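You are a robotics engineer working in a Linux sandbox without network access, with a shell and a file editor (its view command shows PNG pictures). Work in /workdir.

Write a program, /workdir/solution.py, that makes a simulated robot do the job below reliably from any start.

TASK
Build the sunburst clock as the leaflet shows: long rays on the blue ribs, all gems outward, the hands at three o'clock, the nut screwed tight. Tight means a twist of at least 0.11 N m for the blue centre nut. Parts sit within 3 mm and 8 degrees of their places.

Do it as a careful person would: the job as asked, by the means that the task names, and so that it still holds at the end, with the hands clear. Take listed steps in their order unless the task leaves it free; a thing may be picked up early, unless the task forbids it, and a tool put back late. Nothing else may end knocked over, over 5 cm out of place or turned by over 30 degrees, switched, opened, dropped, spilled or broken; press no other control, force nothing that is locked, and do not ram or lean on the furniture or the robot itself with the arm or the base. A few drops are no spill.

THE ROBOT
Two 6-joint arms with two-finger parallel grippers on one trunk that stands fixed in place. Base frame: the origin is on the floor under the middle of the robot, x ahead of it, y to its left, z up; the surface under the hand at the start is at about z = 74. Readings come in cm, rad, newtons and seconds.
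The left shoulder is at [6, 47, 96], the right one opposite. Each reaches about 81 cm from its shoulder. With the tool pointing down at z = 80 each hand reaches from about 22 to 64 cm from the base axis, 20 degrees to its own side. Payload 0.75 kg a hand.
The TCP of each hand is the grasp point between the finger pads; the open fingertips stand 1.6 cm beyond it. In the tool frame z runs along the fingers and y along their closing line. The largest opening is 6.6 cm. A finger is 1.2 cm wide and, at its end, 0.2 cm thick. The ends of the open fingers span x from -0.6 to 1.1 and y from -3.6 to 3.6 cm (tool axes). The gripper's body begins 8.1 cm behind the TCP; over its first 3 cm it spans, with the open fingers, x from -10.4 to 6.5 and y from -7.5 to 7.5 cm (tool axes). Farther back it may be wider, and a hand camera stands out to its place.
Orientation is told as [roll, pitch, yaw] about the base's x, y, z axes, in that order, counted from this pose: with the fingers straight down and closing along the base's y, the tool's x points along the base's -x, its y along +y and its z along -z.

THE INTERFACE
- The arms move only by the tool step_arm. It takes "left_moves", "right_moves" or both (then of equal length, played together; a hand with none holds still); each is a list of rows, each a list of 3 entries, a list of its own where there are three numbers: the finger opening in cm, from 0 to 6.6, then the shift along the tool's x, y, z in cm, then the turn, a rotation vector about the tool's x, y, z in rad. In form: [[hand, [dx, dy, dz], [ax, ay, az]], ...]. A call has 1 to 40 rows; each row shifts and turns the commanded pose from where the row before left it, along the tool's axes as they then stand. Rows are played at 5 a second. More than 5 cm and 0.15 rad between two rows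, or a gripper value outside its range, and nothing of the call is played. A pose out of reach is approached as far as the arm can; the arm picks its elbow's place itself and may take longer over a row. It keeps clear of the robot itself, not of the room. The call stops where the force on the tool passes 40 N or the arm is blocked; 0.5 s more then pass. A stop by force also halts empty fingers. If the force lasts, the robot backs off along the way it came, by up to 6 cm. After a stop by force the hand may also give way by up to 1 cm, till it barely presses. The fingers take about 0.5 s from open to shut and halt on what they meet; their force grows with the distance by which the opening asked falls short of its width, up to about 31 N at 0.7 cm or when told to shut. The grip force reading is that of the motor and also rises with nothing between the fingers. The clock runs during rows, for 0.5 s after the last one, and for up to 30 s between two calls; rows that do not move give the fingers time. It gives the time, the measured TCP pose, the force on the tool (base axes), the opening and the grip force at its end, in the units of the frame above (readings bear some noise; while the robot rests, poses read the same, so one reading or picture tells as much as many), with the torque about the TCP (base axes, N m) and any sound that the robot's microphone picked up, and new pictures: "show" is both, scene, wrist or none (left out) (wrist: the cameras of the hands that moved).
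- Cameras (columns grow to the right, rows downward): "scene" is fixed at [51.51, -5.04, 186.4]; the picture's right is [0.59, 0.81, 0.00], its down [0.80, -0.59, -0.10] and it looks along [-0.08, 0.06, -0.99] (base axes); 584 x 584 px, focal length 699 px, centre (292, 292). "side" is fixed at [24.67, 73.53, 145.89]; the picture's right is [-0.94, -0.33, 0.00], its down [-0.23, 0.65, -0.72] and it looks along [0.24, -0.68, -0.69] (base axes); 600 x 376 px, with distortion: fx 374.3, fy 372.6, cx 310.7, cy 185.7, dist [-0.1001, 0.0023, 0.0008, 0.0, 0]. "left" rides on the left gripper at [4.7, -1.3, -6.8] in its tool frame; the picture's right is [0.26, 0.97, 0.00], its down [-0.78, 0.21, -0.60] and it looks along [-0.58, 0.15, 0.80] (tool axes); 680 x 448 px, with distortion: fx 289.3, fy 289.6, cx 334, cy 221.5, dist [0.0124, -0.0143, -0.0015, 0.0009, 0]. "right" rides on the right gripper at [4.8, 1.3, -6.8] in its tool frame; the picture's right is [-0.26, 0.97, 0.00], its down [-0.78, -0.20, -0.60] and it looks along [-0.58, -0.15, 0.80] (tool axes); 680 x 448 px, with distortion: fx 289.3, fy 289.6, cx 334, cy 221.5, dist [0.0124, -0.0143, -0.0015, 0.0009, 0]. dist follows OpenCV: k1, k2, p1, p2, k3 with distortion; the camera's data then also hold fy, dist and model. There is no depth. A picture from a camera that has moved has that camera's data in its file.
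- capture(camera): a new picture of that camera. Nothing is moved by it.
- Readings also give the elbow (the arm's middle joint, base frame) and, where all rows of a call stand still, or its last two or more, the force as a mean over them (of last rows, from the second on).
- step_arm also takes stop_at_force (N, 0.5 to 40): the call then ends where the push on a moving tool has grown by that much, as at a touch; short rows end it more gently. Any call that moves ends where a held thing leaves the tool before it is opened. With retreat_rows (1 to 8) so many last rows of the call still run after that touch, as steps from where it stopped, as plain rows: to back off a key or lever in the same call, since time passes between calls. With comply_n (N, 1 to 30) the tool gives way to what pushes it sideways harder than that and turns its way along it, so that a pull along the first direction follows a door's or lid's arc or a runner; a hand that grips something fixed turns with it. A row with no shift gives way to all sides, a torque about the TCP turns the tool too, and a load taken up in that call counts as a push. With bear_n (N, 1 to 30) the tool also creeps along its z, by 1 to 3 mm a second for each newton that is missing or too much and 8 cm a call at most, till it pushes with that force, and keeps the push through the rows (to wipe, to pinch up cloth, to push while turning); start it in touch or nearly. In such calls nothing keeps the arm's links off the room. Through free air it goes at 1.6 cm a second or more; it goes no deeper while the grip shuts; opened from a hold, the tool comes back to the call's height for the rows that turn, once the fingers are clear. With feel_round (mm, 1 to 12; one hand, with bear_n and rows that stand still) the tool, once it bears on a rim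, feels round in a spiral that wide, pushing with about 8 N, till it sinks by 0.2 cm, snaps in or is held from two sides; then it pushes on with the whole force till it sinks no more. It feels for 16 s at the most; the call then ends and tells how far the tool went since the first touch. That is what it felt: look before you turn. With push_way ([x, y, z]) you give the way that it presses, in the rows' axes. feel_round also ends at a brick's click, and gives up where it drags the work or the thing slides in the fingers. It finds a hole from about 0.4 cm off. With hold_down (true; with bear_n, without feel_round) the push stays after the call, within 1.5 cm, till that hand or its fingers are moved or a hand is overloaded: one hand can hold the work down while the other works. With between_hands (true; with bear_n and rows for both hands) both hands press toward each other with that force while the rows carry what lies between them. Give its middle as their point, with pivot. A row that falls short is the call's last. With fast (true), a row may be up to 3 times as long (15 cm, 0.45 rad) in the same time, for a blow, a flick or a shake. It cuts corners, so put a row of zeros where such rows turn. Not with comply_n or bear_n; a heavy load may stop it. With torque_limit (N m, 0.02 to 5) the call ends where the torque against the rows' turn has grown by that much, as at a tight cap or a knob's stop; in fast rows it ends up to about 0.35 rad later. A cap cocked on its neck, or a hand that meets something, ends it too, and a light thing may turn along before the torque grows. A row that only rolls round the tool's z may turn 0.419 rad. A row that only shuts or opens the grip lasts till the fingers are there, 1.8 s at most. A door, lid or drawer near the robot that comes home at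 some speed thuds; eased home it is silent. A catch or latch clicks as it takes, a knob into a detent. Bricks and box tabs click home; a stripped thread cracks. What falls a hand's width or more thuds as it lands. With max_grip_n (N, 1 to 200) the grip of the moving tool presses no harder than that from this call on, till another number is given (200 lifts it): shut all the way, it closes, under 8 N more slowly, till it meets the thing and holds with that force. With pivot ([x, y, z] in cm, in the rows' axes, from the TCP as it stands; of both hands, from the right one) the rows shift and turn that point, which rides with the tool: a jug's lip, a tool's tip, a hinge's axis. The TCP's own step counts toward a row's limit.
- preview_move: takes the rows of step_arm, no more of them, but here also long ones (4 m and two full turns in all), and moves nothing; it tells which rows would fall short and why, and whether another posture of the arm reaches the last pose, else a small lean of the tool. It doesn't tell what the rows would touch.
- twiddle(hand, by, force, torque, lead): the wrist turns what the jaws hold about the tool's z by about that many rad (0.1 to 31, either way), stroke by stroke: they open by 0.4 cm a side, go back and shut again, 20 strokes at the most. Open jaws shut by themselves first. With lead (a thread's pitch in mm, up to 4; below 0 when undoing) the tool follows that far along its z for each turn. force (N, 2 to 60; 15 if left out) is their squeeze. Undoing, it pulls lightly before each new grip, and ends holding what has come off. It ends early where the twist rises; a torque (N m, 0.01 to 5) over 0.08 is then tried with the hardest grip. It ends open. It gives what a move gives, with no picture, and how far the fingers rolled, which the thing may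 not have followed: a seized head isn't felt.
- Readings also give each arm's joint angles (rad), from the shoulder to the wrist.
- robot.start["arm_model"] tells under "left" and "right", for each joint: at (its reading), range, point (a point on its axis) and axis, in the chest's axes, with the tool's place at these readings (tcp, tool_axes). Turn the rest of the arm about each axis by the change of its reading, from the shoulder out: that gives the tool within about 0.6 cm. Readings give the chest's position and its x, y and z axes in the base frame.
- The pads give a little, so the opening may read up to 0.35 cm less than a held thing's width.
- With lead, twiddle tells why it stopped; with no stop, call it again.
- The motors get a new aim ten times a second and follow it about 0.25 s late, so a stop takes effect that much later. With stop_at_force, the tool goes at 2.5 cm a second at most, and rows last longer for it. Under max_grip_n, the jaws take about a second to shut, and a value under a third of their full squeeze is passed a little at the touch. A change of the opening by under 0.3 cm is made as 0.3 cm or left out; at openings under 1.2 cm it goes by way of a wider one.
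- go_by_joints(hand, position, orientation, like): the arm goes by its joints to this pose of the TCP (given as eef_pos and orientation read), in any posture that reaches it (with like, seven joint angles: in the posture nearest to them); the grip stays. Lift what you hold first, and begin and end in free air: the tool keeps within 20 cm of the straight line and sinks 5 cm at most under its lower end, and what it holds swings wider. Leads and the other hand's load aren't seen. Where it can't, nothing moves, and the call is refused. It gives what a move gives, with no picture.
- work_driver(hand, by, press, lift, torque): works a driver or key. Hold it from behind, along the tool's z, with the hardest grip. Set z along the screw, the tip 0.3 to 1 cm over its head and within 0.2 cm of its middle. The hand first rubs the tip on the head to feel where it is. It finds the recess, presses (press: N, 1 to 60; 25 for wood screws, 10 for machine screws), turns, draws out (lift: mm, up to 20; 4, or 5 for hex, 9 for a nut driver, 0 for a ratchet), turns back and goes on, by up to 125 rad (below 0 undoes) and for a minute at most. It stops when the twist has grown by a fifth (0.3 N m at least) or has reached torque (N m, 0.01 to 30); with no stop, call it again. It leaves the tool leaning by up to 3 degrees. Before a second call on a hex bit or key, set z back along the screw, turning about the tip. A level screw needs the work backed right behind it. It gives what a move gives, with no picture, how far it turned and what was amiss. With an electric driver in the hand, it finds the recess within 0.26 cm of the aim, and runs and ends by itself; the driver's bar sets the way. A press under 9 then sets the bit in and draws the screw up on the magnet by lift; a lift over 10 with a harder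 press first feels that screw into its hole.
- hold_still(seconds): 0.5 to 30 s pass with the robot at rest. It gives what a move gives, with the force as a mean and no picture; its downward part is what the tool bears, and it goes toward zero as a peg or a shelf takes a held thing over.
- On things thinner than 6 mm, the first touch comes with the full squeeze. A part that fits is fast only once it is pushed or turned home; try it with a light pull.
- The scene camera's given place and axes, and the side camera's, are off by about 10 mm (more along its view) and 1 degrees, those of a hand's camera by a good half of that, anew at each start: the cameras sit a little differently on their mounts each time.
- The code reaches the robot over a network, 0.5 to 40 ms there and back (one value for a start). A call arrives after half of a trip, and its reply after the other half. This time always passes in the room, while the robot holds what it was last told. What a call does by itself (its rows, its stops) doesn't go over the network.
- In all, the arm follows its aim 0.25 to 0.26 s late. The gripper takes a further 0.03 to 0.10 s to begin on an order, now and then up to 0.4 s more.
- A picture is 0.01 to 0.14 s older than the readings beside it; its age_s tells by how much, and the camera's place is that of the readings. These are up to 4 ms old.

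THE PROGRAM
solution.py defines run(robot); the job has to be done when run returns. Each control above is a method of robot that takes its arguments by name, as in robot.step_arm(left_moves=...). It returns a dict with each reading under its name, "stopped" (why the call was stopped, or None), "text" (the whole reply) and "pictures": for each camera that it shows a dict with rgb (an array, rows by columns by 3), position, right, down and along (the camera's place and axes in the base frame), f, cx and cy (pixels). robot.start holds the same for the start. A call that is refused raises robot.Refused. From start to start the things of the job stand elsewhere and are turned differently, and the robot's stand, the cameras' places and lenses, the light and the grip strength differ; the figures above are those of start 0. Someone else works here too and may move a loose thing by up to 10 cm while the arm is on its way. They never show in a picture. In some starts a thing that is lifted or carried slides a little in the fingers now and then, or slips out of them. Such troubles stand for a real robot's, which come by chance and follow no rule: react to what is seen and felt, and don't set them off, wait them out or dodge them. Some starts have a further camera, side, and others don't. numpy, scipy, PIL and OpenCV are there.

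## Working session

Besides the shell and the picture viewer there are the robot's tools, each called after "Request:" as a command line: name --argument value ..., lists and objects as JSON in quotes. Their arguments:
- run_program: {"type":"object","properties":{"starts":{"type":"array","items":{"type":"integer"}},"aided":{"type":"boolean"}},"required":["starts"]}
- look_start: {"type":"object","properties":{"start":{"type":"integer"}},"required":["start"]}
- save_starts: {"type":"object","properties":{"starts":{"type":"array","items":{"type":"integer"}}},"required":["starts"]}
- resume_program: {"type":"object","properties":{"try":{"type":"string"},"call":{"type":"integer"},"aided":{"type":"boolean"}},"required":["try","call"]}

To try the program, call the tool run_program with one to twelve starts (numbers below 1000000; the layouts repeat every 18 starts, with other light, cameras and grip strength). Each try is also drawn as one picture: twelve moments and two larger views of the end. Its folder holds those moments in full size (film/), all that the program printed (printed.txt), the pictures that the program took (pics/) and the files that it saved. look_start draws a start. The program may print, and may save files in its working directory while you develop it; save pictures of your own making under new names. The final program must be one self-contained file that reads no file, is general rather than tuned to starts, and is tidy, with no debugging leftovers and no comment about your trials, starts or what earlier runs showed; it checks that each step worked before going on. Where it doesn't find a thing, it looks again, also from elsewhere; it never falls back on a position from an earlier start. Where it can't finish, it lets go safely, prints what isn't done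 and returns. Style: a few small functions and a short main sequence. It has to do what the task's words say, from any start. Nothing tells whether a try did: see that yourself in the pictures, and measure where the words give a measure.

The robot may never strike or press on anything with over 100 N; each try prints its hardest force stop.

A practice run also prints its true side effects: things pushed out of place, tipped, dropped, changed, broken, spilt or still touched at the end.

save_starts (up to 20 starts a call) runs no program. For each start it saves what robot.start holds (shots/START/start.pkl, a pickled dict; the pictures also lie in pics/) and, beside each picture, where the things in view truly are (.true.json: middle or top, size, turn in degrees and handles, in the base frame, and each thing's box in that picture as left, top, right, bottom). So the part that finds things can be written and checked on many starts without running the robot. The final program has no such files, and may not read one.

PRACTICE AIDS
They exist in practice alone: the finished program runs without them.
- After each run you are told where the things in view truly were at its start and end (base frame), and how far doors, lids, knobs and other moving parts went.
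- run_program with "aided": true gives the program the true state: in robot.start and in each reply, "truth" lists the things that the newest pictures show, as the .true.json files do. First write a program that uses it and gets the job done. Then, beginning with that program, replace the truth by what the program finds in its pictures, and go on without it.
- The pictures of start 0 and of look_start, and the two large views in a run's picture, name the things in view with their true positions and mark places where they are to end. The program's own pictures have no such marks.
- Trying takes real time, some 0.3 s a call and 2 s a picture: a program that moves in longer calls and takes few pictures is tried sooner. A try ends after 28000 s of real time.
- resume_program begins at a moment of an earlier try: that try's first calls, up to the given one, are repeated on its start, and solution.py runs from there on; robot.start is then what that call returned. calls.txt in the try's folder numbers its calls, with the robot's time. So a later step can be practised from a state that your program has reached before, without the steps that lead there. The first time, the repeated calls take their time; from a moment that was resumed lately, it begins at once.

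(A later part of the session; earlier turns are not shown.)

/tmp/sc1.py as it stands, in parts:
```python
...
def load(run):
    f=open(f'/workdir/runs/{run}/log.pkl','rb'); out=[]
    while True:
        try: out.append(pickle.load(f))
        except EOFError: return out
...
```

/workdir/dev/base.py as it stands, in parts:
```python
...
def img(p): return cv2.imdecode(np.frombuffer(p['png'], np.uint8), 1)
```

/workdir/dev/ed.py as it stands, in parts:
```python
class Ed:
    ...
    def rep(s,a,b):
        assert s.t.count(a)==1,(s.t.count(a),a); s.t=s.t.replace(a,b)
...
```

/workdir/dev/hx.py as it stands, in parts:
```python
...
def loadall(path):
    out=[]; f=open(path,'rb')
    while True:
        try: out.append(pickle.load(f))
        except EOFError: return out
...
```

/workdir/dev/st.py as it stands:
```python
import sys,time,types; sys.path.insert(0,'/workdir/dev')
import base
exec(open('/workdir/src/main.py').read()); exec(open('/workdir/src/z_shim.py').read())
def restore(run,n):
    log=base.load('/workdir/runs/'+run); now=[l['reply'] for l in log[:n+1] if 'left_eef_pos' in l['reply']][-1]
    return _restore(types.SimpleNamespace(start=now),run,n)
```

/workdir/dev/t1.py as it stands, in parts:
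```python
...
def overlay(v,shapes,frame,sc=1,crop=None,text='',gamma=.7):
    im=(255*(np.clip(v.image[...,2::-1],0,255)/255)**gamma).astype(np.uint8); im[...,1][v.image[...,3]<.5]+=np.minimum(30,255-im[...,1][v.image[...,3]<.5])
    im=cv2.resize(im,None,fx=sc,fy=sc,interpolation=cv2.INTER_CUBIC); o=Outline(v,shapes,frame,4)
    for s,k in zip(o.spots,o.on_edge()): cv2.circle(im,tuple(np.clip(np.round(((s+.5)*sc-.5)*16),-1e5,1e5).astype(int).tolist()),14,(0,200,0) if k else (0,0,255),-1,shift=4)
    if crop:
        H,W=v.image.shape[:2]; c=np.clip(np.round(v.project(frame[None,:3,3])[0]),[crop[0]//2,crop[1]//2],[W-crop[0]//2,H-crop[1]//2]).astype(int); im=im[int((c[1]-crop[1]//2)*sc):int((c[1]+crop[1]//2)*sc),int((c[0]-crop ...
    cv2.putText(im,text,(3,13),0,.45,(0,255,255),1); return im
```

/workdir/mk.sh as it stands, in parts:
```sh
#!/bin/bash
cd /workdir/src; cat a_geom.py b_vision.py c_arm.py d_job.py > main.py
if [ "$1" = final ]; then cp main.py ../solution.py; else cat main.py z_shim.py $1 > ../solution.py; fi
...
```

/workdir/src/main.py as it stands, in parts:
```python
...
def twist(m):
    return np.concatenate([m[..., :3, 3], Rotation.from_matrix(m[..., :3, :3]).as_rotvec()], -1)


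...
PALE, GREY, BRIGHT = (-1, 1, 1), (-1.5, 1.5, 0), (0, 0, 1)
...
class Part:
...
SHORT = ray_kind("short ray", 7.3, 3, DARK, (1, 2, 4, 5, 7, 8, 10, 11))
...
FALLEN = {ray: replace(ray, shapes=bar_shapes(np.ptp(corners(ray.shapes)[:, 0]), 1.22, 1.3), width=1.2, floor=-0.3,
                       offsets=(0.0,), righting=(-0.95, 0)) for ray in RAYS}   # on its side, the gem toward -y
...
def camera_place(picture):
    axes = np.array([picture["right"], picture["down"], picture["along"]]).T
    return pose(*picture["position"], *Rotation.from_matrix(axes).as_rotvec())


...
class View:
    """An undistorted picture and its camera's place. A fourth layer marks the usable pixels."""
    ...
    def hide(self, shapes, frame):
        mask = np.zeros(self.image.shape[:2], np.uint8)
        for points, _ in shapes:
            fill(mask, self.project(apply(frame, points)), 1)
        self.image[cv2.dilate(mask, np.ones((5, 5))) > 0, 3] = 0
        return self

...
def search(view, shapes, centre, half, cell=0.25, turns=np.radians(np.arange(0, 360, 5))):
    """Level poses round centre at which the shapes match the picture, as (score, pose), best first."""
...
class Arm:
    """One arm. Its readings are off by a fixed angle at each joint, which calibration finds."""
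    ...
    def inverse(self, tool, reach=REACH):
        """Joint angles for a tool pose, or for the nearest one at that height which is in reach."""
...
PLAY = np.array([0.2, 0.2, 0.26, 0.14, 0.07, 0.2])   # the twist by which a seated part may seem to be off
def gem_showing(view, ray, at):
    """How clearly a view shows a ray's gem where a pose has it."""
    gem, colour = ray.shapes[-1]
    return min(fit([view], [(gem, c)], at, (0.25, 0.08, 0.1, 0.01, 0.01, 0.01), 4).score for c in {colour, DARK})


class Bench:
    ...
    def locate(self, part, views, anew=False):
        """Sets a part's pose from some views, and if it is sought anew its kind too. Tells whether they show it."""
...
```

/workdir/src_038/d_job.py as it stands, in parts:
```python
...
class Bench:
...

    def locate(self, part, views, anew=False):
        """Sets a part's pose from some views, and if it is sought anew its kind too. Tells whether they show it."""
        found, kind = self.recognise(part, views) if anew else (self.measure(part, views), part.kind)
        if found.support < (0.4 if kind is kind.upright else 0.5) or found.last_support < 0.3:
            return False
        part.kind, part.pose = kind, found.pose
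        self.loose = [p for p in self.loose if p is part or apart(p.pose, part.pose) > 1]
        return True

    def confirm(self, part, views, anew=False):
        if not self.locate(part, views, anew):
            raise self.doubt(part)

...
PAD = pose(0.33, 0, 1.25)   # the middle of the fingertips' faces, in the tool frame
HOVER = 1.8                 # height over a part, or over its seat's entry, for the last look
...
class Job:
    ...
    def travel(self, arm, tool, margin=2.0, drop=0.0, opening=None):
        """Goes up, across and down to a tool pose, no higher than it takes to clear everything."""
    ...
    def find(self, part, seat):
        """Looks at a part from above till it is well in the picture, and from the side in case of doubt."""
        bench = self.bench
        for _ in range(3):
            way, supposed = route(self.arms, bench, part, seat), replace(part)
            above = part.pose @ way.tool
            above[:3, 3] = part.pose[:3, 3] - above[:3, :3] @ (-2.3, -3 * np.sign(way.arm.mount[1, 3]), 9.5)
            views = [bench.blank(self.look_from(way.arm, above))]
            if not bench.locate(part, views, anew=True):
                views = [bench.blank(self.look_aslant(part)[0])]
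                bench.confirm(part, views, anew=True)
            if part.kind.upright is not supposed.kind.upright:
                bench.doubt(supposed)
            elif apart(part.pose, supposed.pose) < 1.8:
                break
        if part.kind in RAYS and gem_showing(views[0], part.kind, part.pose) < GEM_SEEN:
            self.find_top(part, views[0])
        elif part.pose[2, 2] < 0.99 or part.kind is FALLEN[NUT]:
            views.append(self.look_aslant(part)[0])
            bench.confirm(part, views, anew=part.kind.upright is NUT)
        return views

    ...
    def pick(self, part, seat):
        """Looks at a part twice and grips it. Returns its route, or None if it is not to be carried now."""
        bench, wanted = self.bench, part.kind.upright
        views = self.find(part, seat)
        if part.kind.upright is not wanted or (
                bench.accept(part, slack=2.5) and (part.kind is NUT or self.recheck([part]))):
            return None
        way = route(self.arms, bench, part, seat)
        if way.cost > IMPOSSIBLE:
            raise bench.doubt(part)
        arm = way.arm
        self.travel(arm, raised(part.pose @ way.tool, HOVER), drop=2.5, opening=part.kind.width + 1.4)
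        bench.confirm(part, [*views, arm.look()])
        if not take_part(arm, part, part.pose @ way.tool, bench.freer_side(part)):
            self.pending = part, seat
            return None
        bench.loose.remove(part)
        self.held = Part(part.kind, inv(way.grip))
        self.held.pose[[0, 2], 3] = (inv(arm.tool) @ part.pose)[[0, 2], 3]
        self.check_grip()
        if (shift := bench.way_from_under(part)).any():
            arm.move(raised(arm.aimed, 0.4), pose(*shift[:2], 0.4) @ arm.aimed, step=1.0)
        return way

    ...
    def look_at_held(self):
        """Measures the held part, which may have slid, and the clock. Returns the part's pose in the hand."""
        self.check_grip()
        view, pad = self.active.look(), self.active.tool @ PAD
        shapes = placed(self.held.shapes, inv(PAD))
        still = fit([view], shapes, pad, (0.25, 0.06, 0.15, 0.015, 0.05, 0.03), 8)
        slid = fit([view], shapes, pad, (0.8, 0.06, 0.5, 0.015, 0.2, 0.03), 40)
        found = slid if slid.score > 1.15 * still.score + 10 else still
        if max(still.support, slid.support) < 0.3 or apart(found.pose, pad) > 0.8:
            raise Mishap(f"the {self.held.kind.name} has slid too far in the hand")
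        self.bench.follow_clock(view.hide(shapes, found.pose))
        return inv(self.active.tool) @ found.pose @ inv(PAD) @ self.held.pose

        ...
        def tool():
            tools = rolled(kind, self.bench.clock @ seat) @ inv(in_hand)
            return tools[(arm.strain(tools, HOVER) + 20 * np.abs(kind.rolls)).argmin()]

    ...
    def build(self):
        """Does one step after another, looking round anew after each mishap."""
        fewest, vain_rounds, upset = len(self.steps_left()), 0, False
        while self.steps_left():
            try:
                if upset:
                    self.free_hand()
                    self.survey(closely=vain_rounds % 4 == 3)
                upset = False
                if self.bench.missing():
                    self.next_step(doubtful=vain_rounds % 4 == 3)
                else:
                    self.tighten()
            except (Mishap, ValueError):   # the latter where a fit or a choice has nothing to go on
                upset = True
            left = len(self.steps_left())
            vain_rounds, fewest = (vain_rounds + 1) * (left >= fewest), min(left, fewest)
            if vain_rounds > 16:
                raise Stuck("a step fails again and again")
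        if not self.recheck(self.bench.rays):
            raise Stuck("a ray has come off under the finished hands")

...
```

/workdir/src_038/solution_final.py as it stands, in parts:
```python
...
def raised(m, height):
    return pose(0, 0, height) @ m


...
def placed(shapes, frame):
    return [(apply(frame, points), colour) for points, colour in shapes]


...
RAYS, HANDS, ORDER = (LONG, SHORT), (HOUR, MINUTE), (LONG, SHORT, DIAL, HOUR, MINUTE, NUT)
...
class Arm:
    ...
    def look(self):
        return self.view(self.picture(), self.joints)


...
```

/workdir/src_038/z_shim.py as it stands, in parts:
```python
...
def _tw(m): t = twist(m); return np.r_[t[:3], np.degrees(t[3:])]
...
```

```bash
cd /workdir/dev; cat > hx2.py <<'E'
from hx import *
def work(run):
    log=base.load(run); R=[r for r in loadall(run+'/fits.pkl') if r['what']=='fit']; out=[]
    for f in R:
        if f['by']=='fit_next' and 'ray' in f['name']:
            (n,cam),place,hid=f['views'][0]; T=[t for t in log[n]['reply'].get('truth') or [] if 'ray' in t['name']]
            t=min(T,key=lambda t:norm(np.array(t['centre'])-f['guess'][:3,3]))
            p=dict(log[n]['reply']['pictures'][cam]); p['rgb']=base.img(p)[:,:,::-1]; v=View(p,place)
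            for h in hid: v.hide(*h)
            row=[os.path.basename(run),n,t['centre'][2],round((t['yaw']+15)%30-15)]
            for s in (f['shapes'],[(q,c or PALE) for q,c in f['shapes']]):
                g=fit([v],s,f['guess'],f['sigma'],f['reach']); tw=twist(inv(f['guess'])@g.pose)
                row+=[tw,g.support>=0.4 and (abs(tw)<1.5*PLAY).all()]
            out.append(row)
    return out
if __name__=='__main__':
    from multiprocessing import Pool
    runs=sorted(glob.glob('/workdir/runs/040_*')+glob.glob('/workdir/runs/03[134]_*'))[::-1]
    O=sum(Pool(2).map(work,runs,1),[]); np.set_printoptions(precision=2,suppress=True,linewidth=200)
    S=[o for o in O if o[2]<77.95]
    print(len(O),len(S),'accepted now',sum(o[5] for o in S),'both',sum(o[7] for o in S),'sd',np.std([o[4] for o in S],0),np.std([o[6] for o in S],0))
    for o in O:
        if o[2]>77.95 or not(o[5] and o[7]): print(*o)
E
time python3 hx2.py
cat > ud.py <<'E'
from st import *
import json,pickle
job=restore('040_start205',251); b=job.bench; arm=job.arms[0]
start=pickle.load(open('/workdir/shots/205/start.pkl','rb')); fresh=Arm(types.SimpleNamespace(start=start),'left')
def view(n,w):
    p=json.load(open(f'/workdir/runs/038_start205/pics/{n}_left.json')); p['rgb']=cv2.imread(f'/workdir/runs/038_start205/pics/{n}_left.png')[:,:,::-1]
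    arm.width=w; return arm.view(p,fresh.inverse(camera_place(p)@inv(fresh.mount),np.inf))
f0=fit
def fit(*a):
    r=f0(*a); print('    fit',len(a[0]),len(a[1]),'sup %.2f/%.2f sc %.0f'%(r.support,r.last_support,r.score),_tw(r.pose)); return r
for ns in ((337,339,341),(647,649,651)):
    v=[view(n,w) for n,w in zip(ns,(6.6,6.6,2.6))]
    b.loose=[]; b.built=[p for p in b.built][:3]
    sc,at=search(v[0],FALLEN[SHORT].shapes,(51,8,75.6),(6,6),0.2)[0]; part=Part(SHORT,at); b.loose=[part]
    print(ns,b.locate(part,v[:1],anew=True),part.kind.name,_tw(part.pose),gem_showing(v[0],part.kind,part.pose))
    part.kind=FALLEN[SHORT]; print(b.locate(part,v[:2])); print(b.locate(part,[v[0],v[2]]))
E
python3 ud.py | grep -v "fit 1 1 "
```

```text
237 231 accepted now 231 both 231 sd [0.06 0.08 0.1  0.01 0.03 0.01] [0.06 0.08 0.11 0.01 0.03 0.01]
040_start205 223 78.4 -1 [-0.21 -0.05  0.26 -0.01 -0.17 -0.01] False [-0.2  -0.05  0.23 -0.01 -0.18 -0.01] False
033_start33 172 78.1 1 [ 0.34  0.01  0.14 -0.    0.11  0.01] False [ 0.36  0.01  0.11 -0.    0.1   0.01] False
033_start19 398 78.1 -1 [ 0.23 -0.05  0.19 -0.01  0.01  0.01] True [ 0.52 -0.05  0.15  0.    0.11  0.  ] False
031_start24 262 78.1 1 [ 0.14 -0.01  0.14 -0.01  0.09  0.01] True [ 0.17 -0.01  0.11 -0.01  0.07  0.01] True
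031_start23 96 78.0 -1 [ 0.25 -0.01 -0.07  0.01  0.11 -0.01] False [ 0.35 -0.05 -0.21 -0.01  0.09 -0.  ] False
031_start20 233 78.1 1 [-0.03  0.47 -0.02 -0.08 -0.03 -0.  ] False [-0.03  0.47 -0.03 -0.07 -0.04 -0.  ] False
real	0m22.539s
user	0m41.235s
sys	0m1.291s
Traceback (most recent call last):
  File "/workdir/dev/ud.py", line 15, in <module>
    print(ns,b.locate(part,v[:1],anew=True),part.kind.name,_tw(part.pose),gem_showing(v[0],part.kind,part.pose))
                                                           ^^^
NameError: name '_tw' is not defined
```

```bash
cd /workdir/dev; sed -i 's/^from st import \*/exec(open("st.py").read())/' ud.py; python3 ud.py | grep -v "fit 1 1 " | cut -c1-150
```

```text
    fit 1 8 sup 0.49/0.49 sc 112 [49.01  8.63 75.51 -0.13 -0.17 -1.01]
    fit 1 8 sup 0.51/0.51 sc 130 [ 49.55   8.39  74.82  -3.41 -18.64   3.12]
    fit 1 8 sup 0.69/0.69 sc 135 [ 48.93   8.66  75.59   0.31   0.03 178.54]
    fit 1 8 sup 0.71/0.71 sc 140 [  49.05    8.57   75.36    9.76   -2.77 -179.23]
    fit 1 8 sup 0.67/0.67 sc 138 [ 48.92   8.65  75.56   0.39   0.1  178.55]
    fit 1 8 sup 0.68/0.68 sc 147 [ 48.84   8.59  75.42   5.4    4.2  177.8 ]
    fit 1 8 sup 0.56/0.56 sc 126 [48.94  8.65 75.56  0.   -0.09 -1.16]
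    fit 1 8 sup 0.66/0.66 sc 123 [ 49.37   8.38  74.67  -4.88 -18.29   2.79]
    fit 1 6 sup 0.60/0.60 sc 123 [51.33  8.6  75.55  0.16 -0.02 -0.68]
    fit 1 6 sup 0.72/0.72 sc 128 [50.15  8.69 75.74  1.8   1.95 -1.55]
    fit 1 6 sup 0.56/0.56 sc 101 [ 51.33   8.59  75.54  -0.19   0.08 178.7 ]
    fit 1 6 sup 0.71/0.71 sc 113 [  50.39    8.74   75.84    9.79    6.5  -179.06]
    fit 1 6 sup 0.60/0.60 sc 134 [50.13  8.64 75.62 -0.06  0.07 -1.17]
    fit 1 6 sup 0.72/0.72 sc 139 [50.02  8.6  75.39  1.59  5.62 -2.31]
    fit 1 6 sup 0.72/0.72 sc 130 [ 50.15   8.63  75.59   0.14   0.21 178.8 ]
    fit 1 6 sup 0.75/0.75 sc 135 [ 50.07   8.57  75.4    7.2   -0.22 177.41]
(337, 339, 341) True long ray [ 48.92   8.65  75.56   0.39   0.1  178.55] -5.054081428261439
    fit 2 2 sup 0.57/0.76 sc 195 [ 49.87   8.62  75.45   0.43   0.37 179.22]
    fit 2 2 sup 0.88/0.94 sc 248 [ 49.98   8.49  75.37   7.19  12.87 177.16]
True
    fit 2 2 sup 0.41/0.32 sc 356 [ 50.16   8.68  75.83   0.34   0.38 178.16]
    fit 2 2 sup 0.54/0.34 sc 375 [ 50.16   8.61  75.85   1.31   9.94 177.86]
False
    fit 1 8 sup 0.48/0.48 sc 101 [48.99  8.64 75.53  0.   -0.2  -1.13]
    fit 1 8 sup 0.27/0.27 sc 106 [ 49.62   8.46  75.03  -3.16 -19.66   3.71]
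    fit 1 8 sup 0.61/0.61 sc 117 [ 48.91   8.66  75.55  -0.48   0.33 178.53]
    fit 1 8 sup 0.62/0.62 sc 102 [  49.5     8.36   74.8    28.41   -8.89 -174.43]
    fit 1 8 sup 0.60/0.60 sc 113 [ 48.91   8.67  75.58  -0.09  -0.21 178.48]
    fit 1 8 sup 0.66/0.66 sc 128 [ 48.87   8.62  75.52   3.73   4.89 177.67]
    fit 1 8 sup 0.49/0.49 sc 105 [48.96  8.65 75.54  0.04 -0.07 -1.37]
    fit 1 8 sup 0.49/0.49 sc 106 [ 49.53   8.36  74.84  -7.36 -19.05   3.4 ]
    fit 1 6 sup 0.57/0.57 sc 107 [51.28  8.61 75.56  0.1   0.02 -0.72]
    fit 1 6 sup 0.59/0.59 sc 110 [51.23  8.52 75.37 -3.02  2.83 -1.49]
    fit 1 6 sup 0.55/0.55 sc 87 [ 51.25   8.6   75.53   0.18  -0.1  178.66]
    fit 1 6 sup 0.68/0.68 sc 105 [ 50.2    8.66  75.72   1.18   0.61 178.52]
    fit 1 6 sup 0.57/0.57 sc 119 [50.1   8.64 75.61 -0.12  0.19 -1.05]
    fit 1 6 sup 0.68/0.68 sc 127 [50.02  8.61 75.5  -0.61  4.23 -2.22]
    fit 1 6 sup 0.66/0.66 sc 116 [ 50.12   8.63  75.58   0.25  -0.2  178.68]
    fit 1 6 sup 0.70/0.70 sc 125 [ 50.08   8.59  75.52   6.16   4.19 177.45]
(647, 649, 651) True long ray [ 48.87   8.62  75.52   3.73   4.89 177.67] -2.8375756660428135
    fit 2 2 sup 0.52/0.71 sc 162 [ 49.26   8.64  75.46   0.15   0.6  179.22]
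    fit 2 2 sup 0.86/1.00 sc 238 [ 49.99   8.48  75.37   6.83  14.3  177.1 ]
True
    fit 2 2 sup 0.42/0.35 sc 328 [ 50.16   8.68  75.8    0.15   0.48 178.41]
    fit 2 2 sup 0.56/0.49 sc 348 [ 50.16   8.56  75.87   0.39  19.06 177.67]
False
```

```bash
cd /workdir/dev; sed -i 's/b.built=\[p for p in b.built\]\[:3\]/b.built=b.built[:4]/' ud.py; cat >> ud.py <<'E'
    from t1 import overlay
    ims=globals().get('ims',[])+[overlay(x,part.kind.shapes,part.pose,2,(420,420),'',gamma=1) for x in v]
cv2.imwrite('/tmp/mo.png',np.vstack([np.hstack(ims[:3]),np.hstack(ims[3:])]))
E
python3 ud.py | grep -v "fit 1 1 " | cut -c1-150
```

```text
    fit 1 6 sup 0.60/0.60 sc 120 [51.32  8.6  75.56 -0.01  0.06 -0.71]
    fit 1 6 sup 0.72/0.72 sc 120 [50.15  8.72 75.74  3.8   1.7  -1.55]
    fit 1 6 sup 0.58/0.58 sc 103 [ 51.32   8.59  75.55  -0.07   0.1  178.82]
    fit 1 6 sup 0.66/0.66 sc 100 [  50.81    8.59   75.47   30.36    1.14 -172.94]
    fit 1 6 sup 0.62/0.62 sc 131 [50.13  8.64 75.62  0.02  0.26 -1.31]
    fit 1 6 sup 0.72/0.72 sc 136 [50.03  8.59 75.41  0.79  5.07 -2.16]
    fit 1 6 sup 0.71/0.71 sc 127 [ 50.16   8.62  75.58   0.06   0.2  178.88]
    fit 1 6 sup 0.72/0.72 sc 129 [ 50.07   8.59  75.41   5.98  -1.57 177.65]
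(337, 339, 341) True short ray [50.13  8.64 75.62  0.02  0.26 -1.31] -6.325130607932807
    fit 2 2 sup 0.50/0.69 sc 221 [50.03  8.62 75.44 -0.27  0.61 -0.99]
    fit 2 2 sup 0.87/0.94 sc 257 [49.99  8.49 75.35 -8.9   4.62 -2.26]
True
    fit 2 2 sup 0.43/0.35 sc 356 [50.15  8.67 75.81 -0.36  0.27 -1.86]
    fit 2 2 sup 0.65/0.54 sc 378 [50.15  8.66 75.84 -2.87  1.14 -1.95]
False
    fit 1 6 sup 0.58/0.58 sc 107 [51.285  8.604 75.539  0.017  0.042 -0.781]
    fit 1 6 sup 0.59/0.59 sc 113 [51.215  8.543 75.442 -2.519  2.612 -1.506]
    fit 1 6 sup 0.57/0.57 sc 85 [ 50.819   8.61   75.565  -0.046   0.076 179.22 ]
    fit 1 6 sup 0.69/0.69 sc 110 [ 50.232   8.703  75.82   -1.023  -1.124 178.918]
    fit 1 6 sup 0.58/0.58 sc 117 [50.104  8.642 75.622  0.093  0.211 -1.204]
    fit 1 6 sup 0.69/0.69 sc 129 [50.029  8.588 75.493 -1.888  4.418 -2.26 ]
    fit 1 6 sup 0.66/0.66 sc 118 [ 50.119   8.624  75.587   0.325   0.02  178.711]
    fit 1 6 sup 0.71/0.71 sc 123 [ 50.1     8.604  75.548   4.656   2.45  177.786]
(647, 649, 651) True short ray [50.029  8.588 75.493 -1.888  4.418 -2.26 ] -7.56233110079334
    fit 2 2 sup 0.48/0.71 sc 214 [50.03   8.626 75.457 -0.242  0.561 -0.89 ]
    fit 2 2 sup 0.80/0.94 sc 248 [49.993  8.487 75.385 -9.28   4.242 -2.141]
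True
    fit 2 2 sup 0.38/0.29 sc 328 [50.155  8.672 75.786 -0.245 -0.114 -1.628]
    fit 2 2 sup 0.50/0.41 sc 350 [50.16   8.672 75.837 -1.238 -0.461 -1.879]
False
```

View /tmp/mo.png

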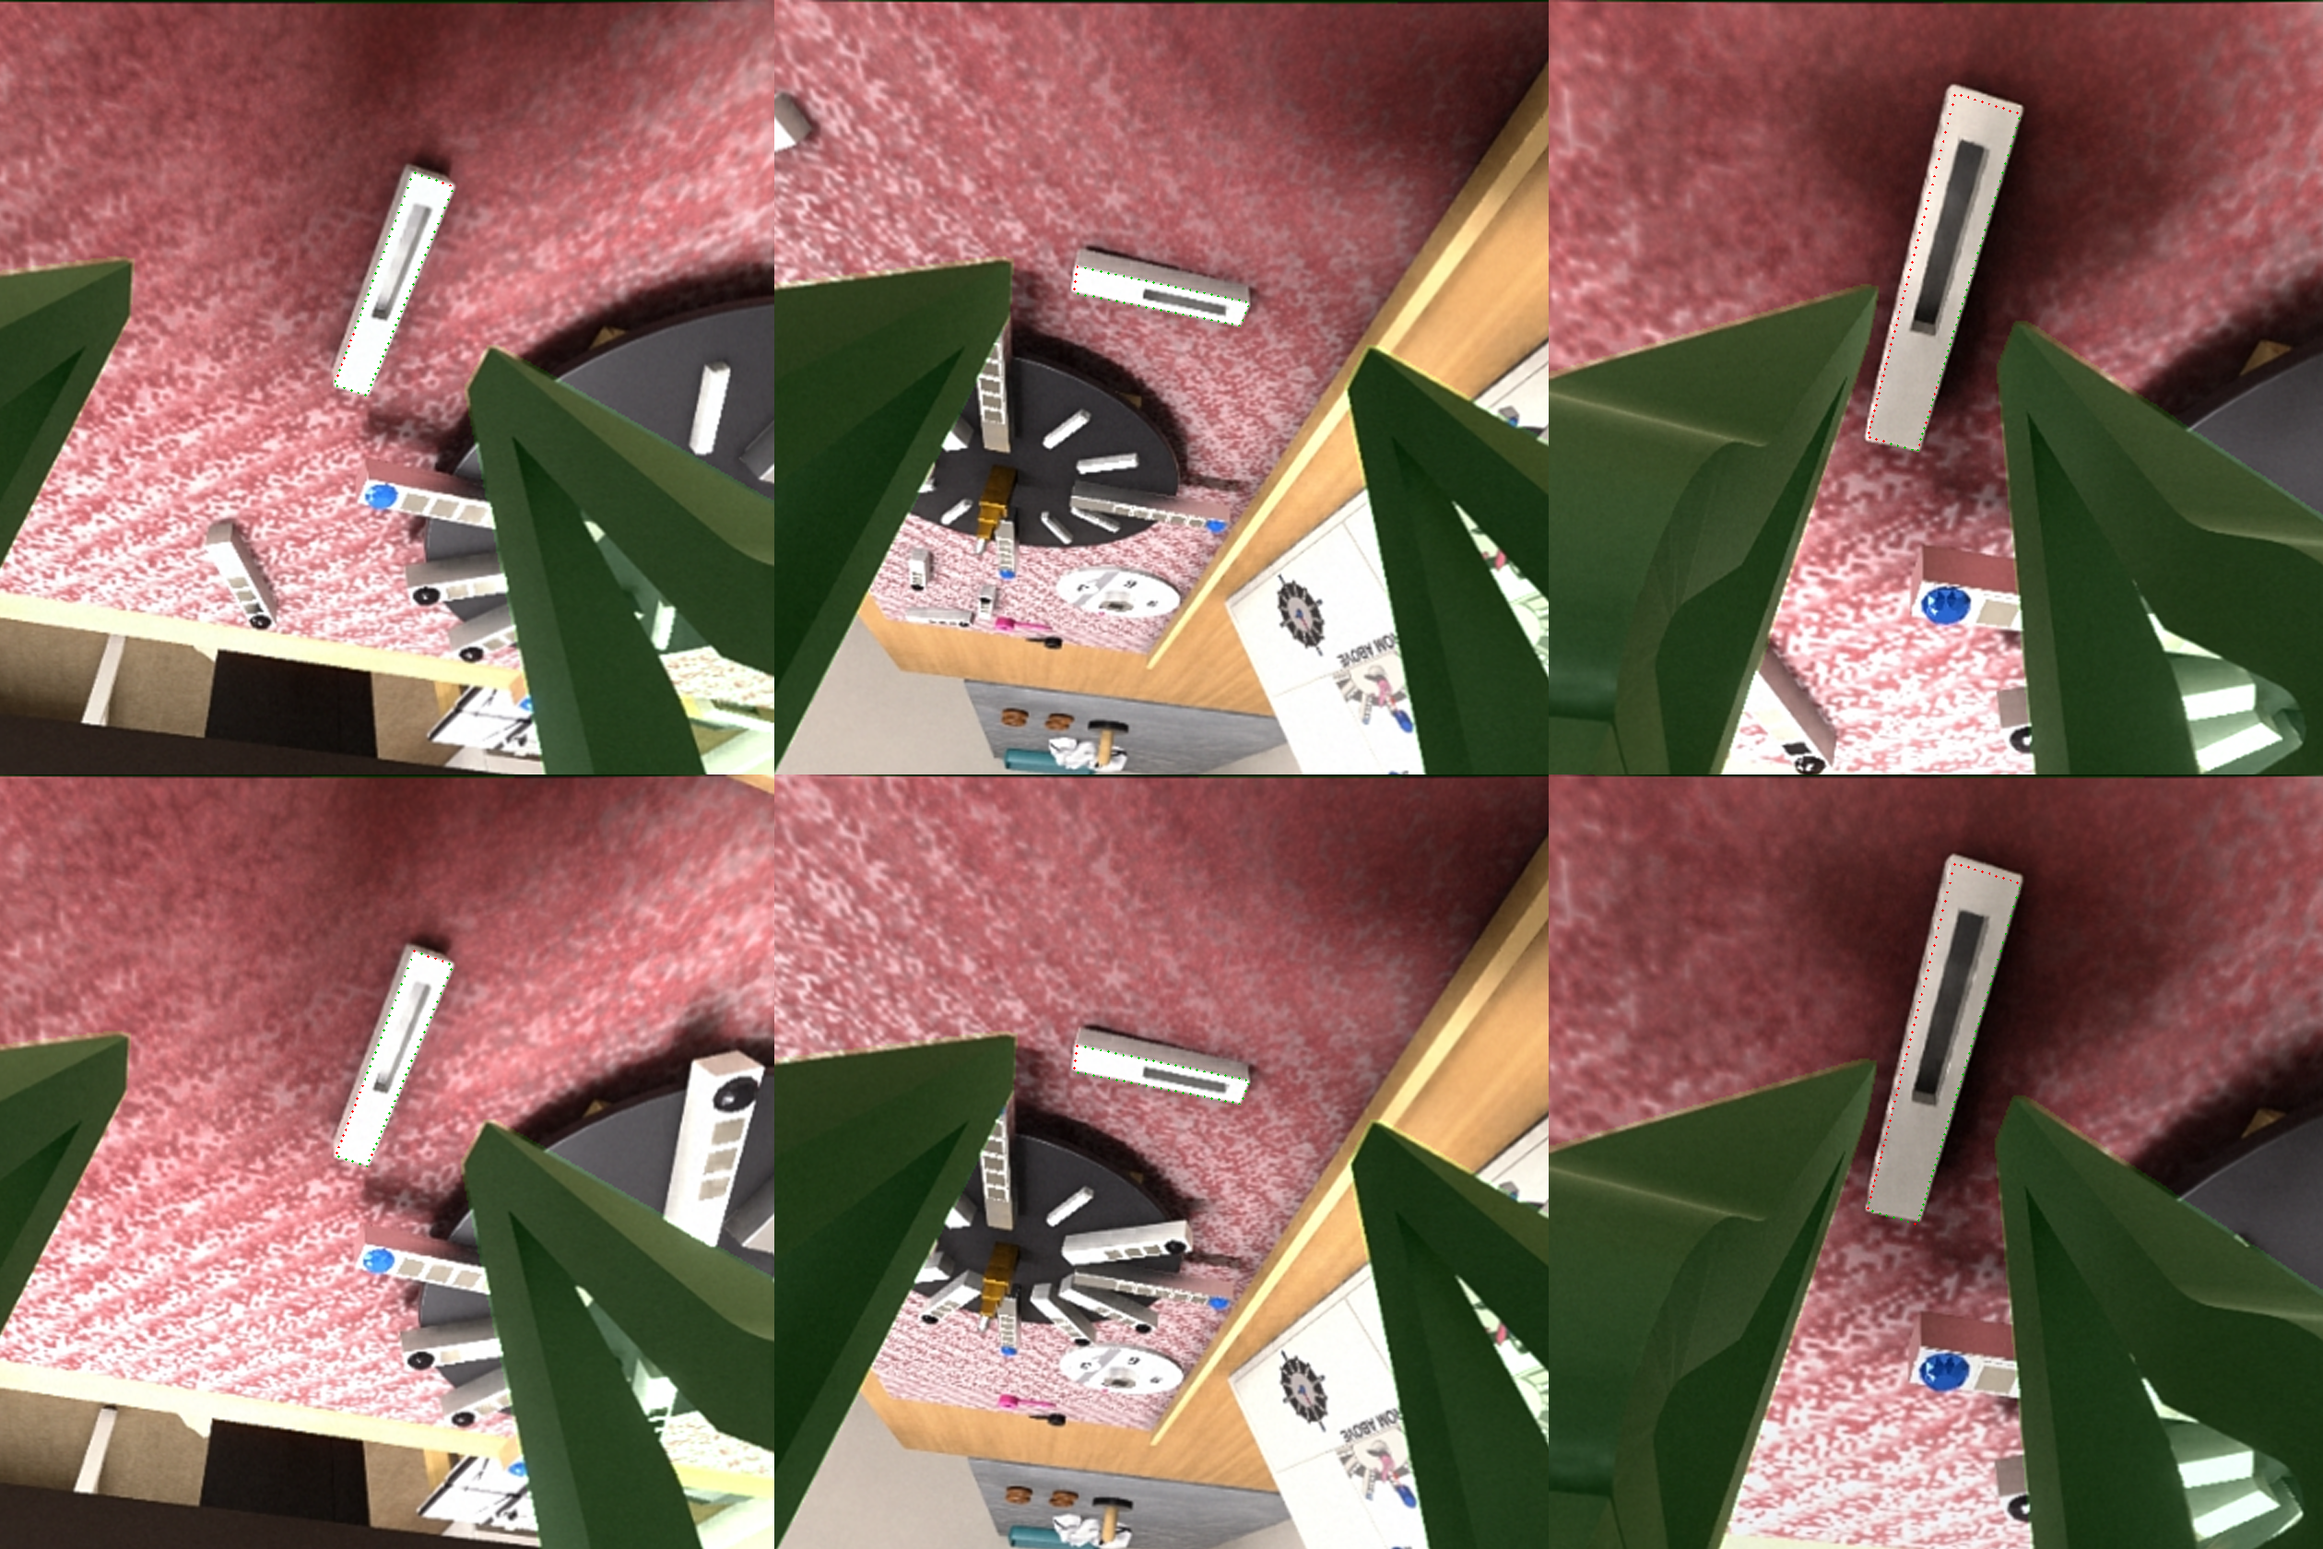

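```bash
cd /workdir/dev; python3 - <<'E'
from ed import Ed
with Ed('d_job.py') as e:
    e.rep('''        shapes = placed(self.held.shapes, inv(PAD))
''','''        shapes = [(points, colour or PALE) for points, colour in placed(self.held.shapes, inv(PAD))]   # sides show too
''')
    e.rep('''        for _ in range(3):
            self.travel(arm, raised(tool(), kind.entry + HOVER), margin=1.2, drop=2.0)
            in_hand = self.look_at_held()
''','''        for attempt in range(3):
            self.travel(arm, raised(tool(), kind.entry + HOVER), margin=1.2, drop=2.0)
            in_hand = self.look_at_held()
            if attempt == 1 and kind in RAYS:   # shine on its end may mislead, so go by how it was gripped
                in_hand = self.held.pose
''')
    e.rep('''    def locate(self, part, views, anew=False):''','''    def locate(self, part, views, anew=False, rigour=1.0):''')
    e.rep('''        if found.support < (0.4 if kind is kind.upright else 0.5) or found.last_support < 0.3:''',
          '''        if found.support < rigour * (0.4 if kind is kind.upright else 0.5) or found.last_support < rigour * 0.3:''')
    e.rep('''    def confirm(self, part, views, anew=False):
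        if not self.locate(part, views, anew):''','''    def confirm(self, part, views, anew=False, rigour=1.0):
        if not self.locate(part, views, anew, rigour):''')
    e.rep('''        bench.confirm(part, [*views, arm.look()])''','''        bench.confirm(part, [*views, arm.look()], rigour=1 if part.kind is wanted else 0.7)   # fallen shapes are rough''')
    e.rep('vain_rounds > 16','vain_rounds > 24')
E
cd /workdir; ./mk.sh; (cd dev; python3 sim.py 7 slip3 slide5 2>&1 | tail -2) & (cd dev; python3 sim.py 6 2>&1 | tail -2); wait; ./mk.sh final; diff solution.py src_038/solution_final.py; md5sum solution.py; cp -r src src_041; cp solution.py src_041/solution_final.py
```

```text
1290 main.py
cpu 98 sim 1057.4000000000751 calls 619
seated 15 picks 39 screwed 40.32592819336491
cpu 101 sim 1195.9000000000997 calls 698
seated 15 picks 41 screwed 40.55822865024324
1290 main.py
713c713
<     def locate(self, part, views, anew=False, rigour=1.0):
---
>     def locate(self, part, views, anew=False):
716c716
<         if found.support < rigour * (0.4 if kind is kind.upright else 0.5) or found.last_support < rigour * 0.3:
---
>         if found.support < (0.4 if kind is kind.upright else 0.5) or found.last_support < 0.3:
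722,723c722,723
<     def confirm(self, part, views, anew=False, rigour=1.0):
<         if not self.locate(part, views, anew, rigour):
---
>     def confirm(self, part, views, anew=False):
>         if not self.locate(part, views, anew):
1091c1091
<         bench.confirm(part, [*views, arm.look()], rigour=1 if part.kind is wanted else 0.7)   # fallen shapes are rough
---
>         bench.confirm(part, [*views, arm.look()])
1111c1111
<         shapes = [(points, colour or PALE) for points, colour in placed(self.held.shapes, inv(PAD))]   # sides show too
---
>         shapes = placed(self.held.shapes, inv(PAD))
1128c1128
<         for attempt in range(3):
---
>         for _ in range(3):
1131,1132d1130
<             if attempt == 1 and kind in RAYS:   # shine on its end may mislead, so go by how it was gripped
<                 in_hand = self.held.pose
1270c1268
<             if vain_rounds > 24:
---
>             if vain_rounds > 16:
d21e0fe26442e47be0343c4dde35b761  solution.py
```

```bash
cd /workdir; md5sum solution.py; wc -l solution.py; ls
```

```text
d21e0fe26442e47be0343c4dde35b761  solution.py
1290 solution.py
dev
lst.py
mk.sh
pics
runs
shots
solution.py
src
src_023
src_028
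src_031
src_034
src_038
src_041
src_old1
start0
```

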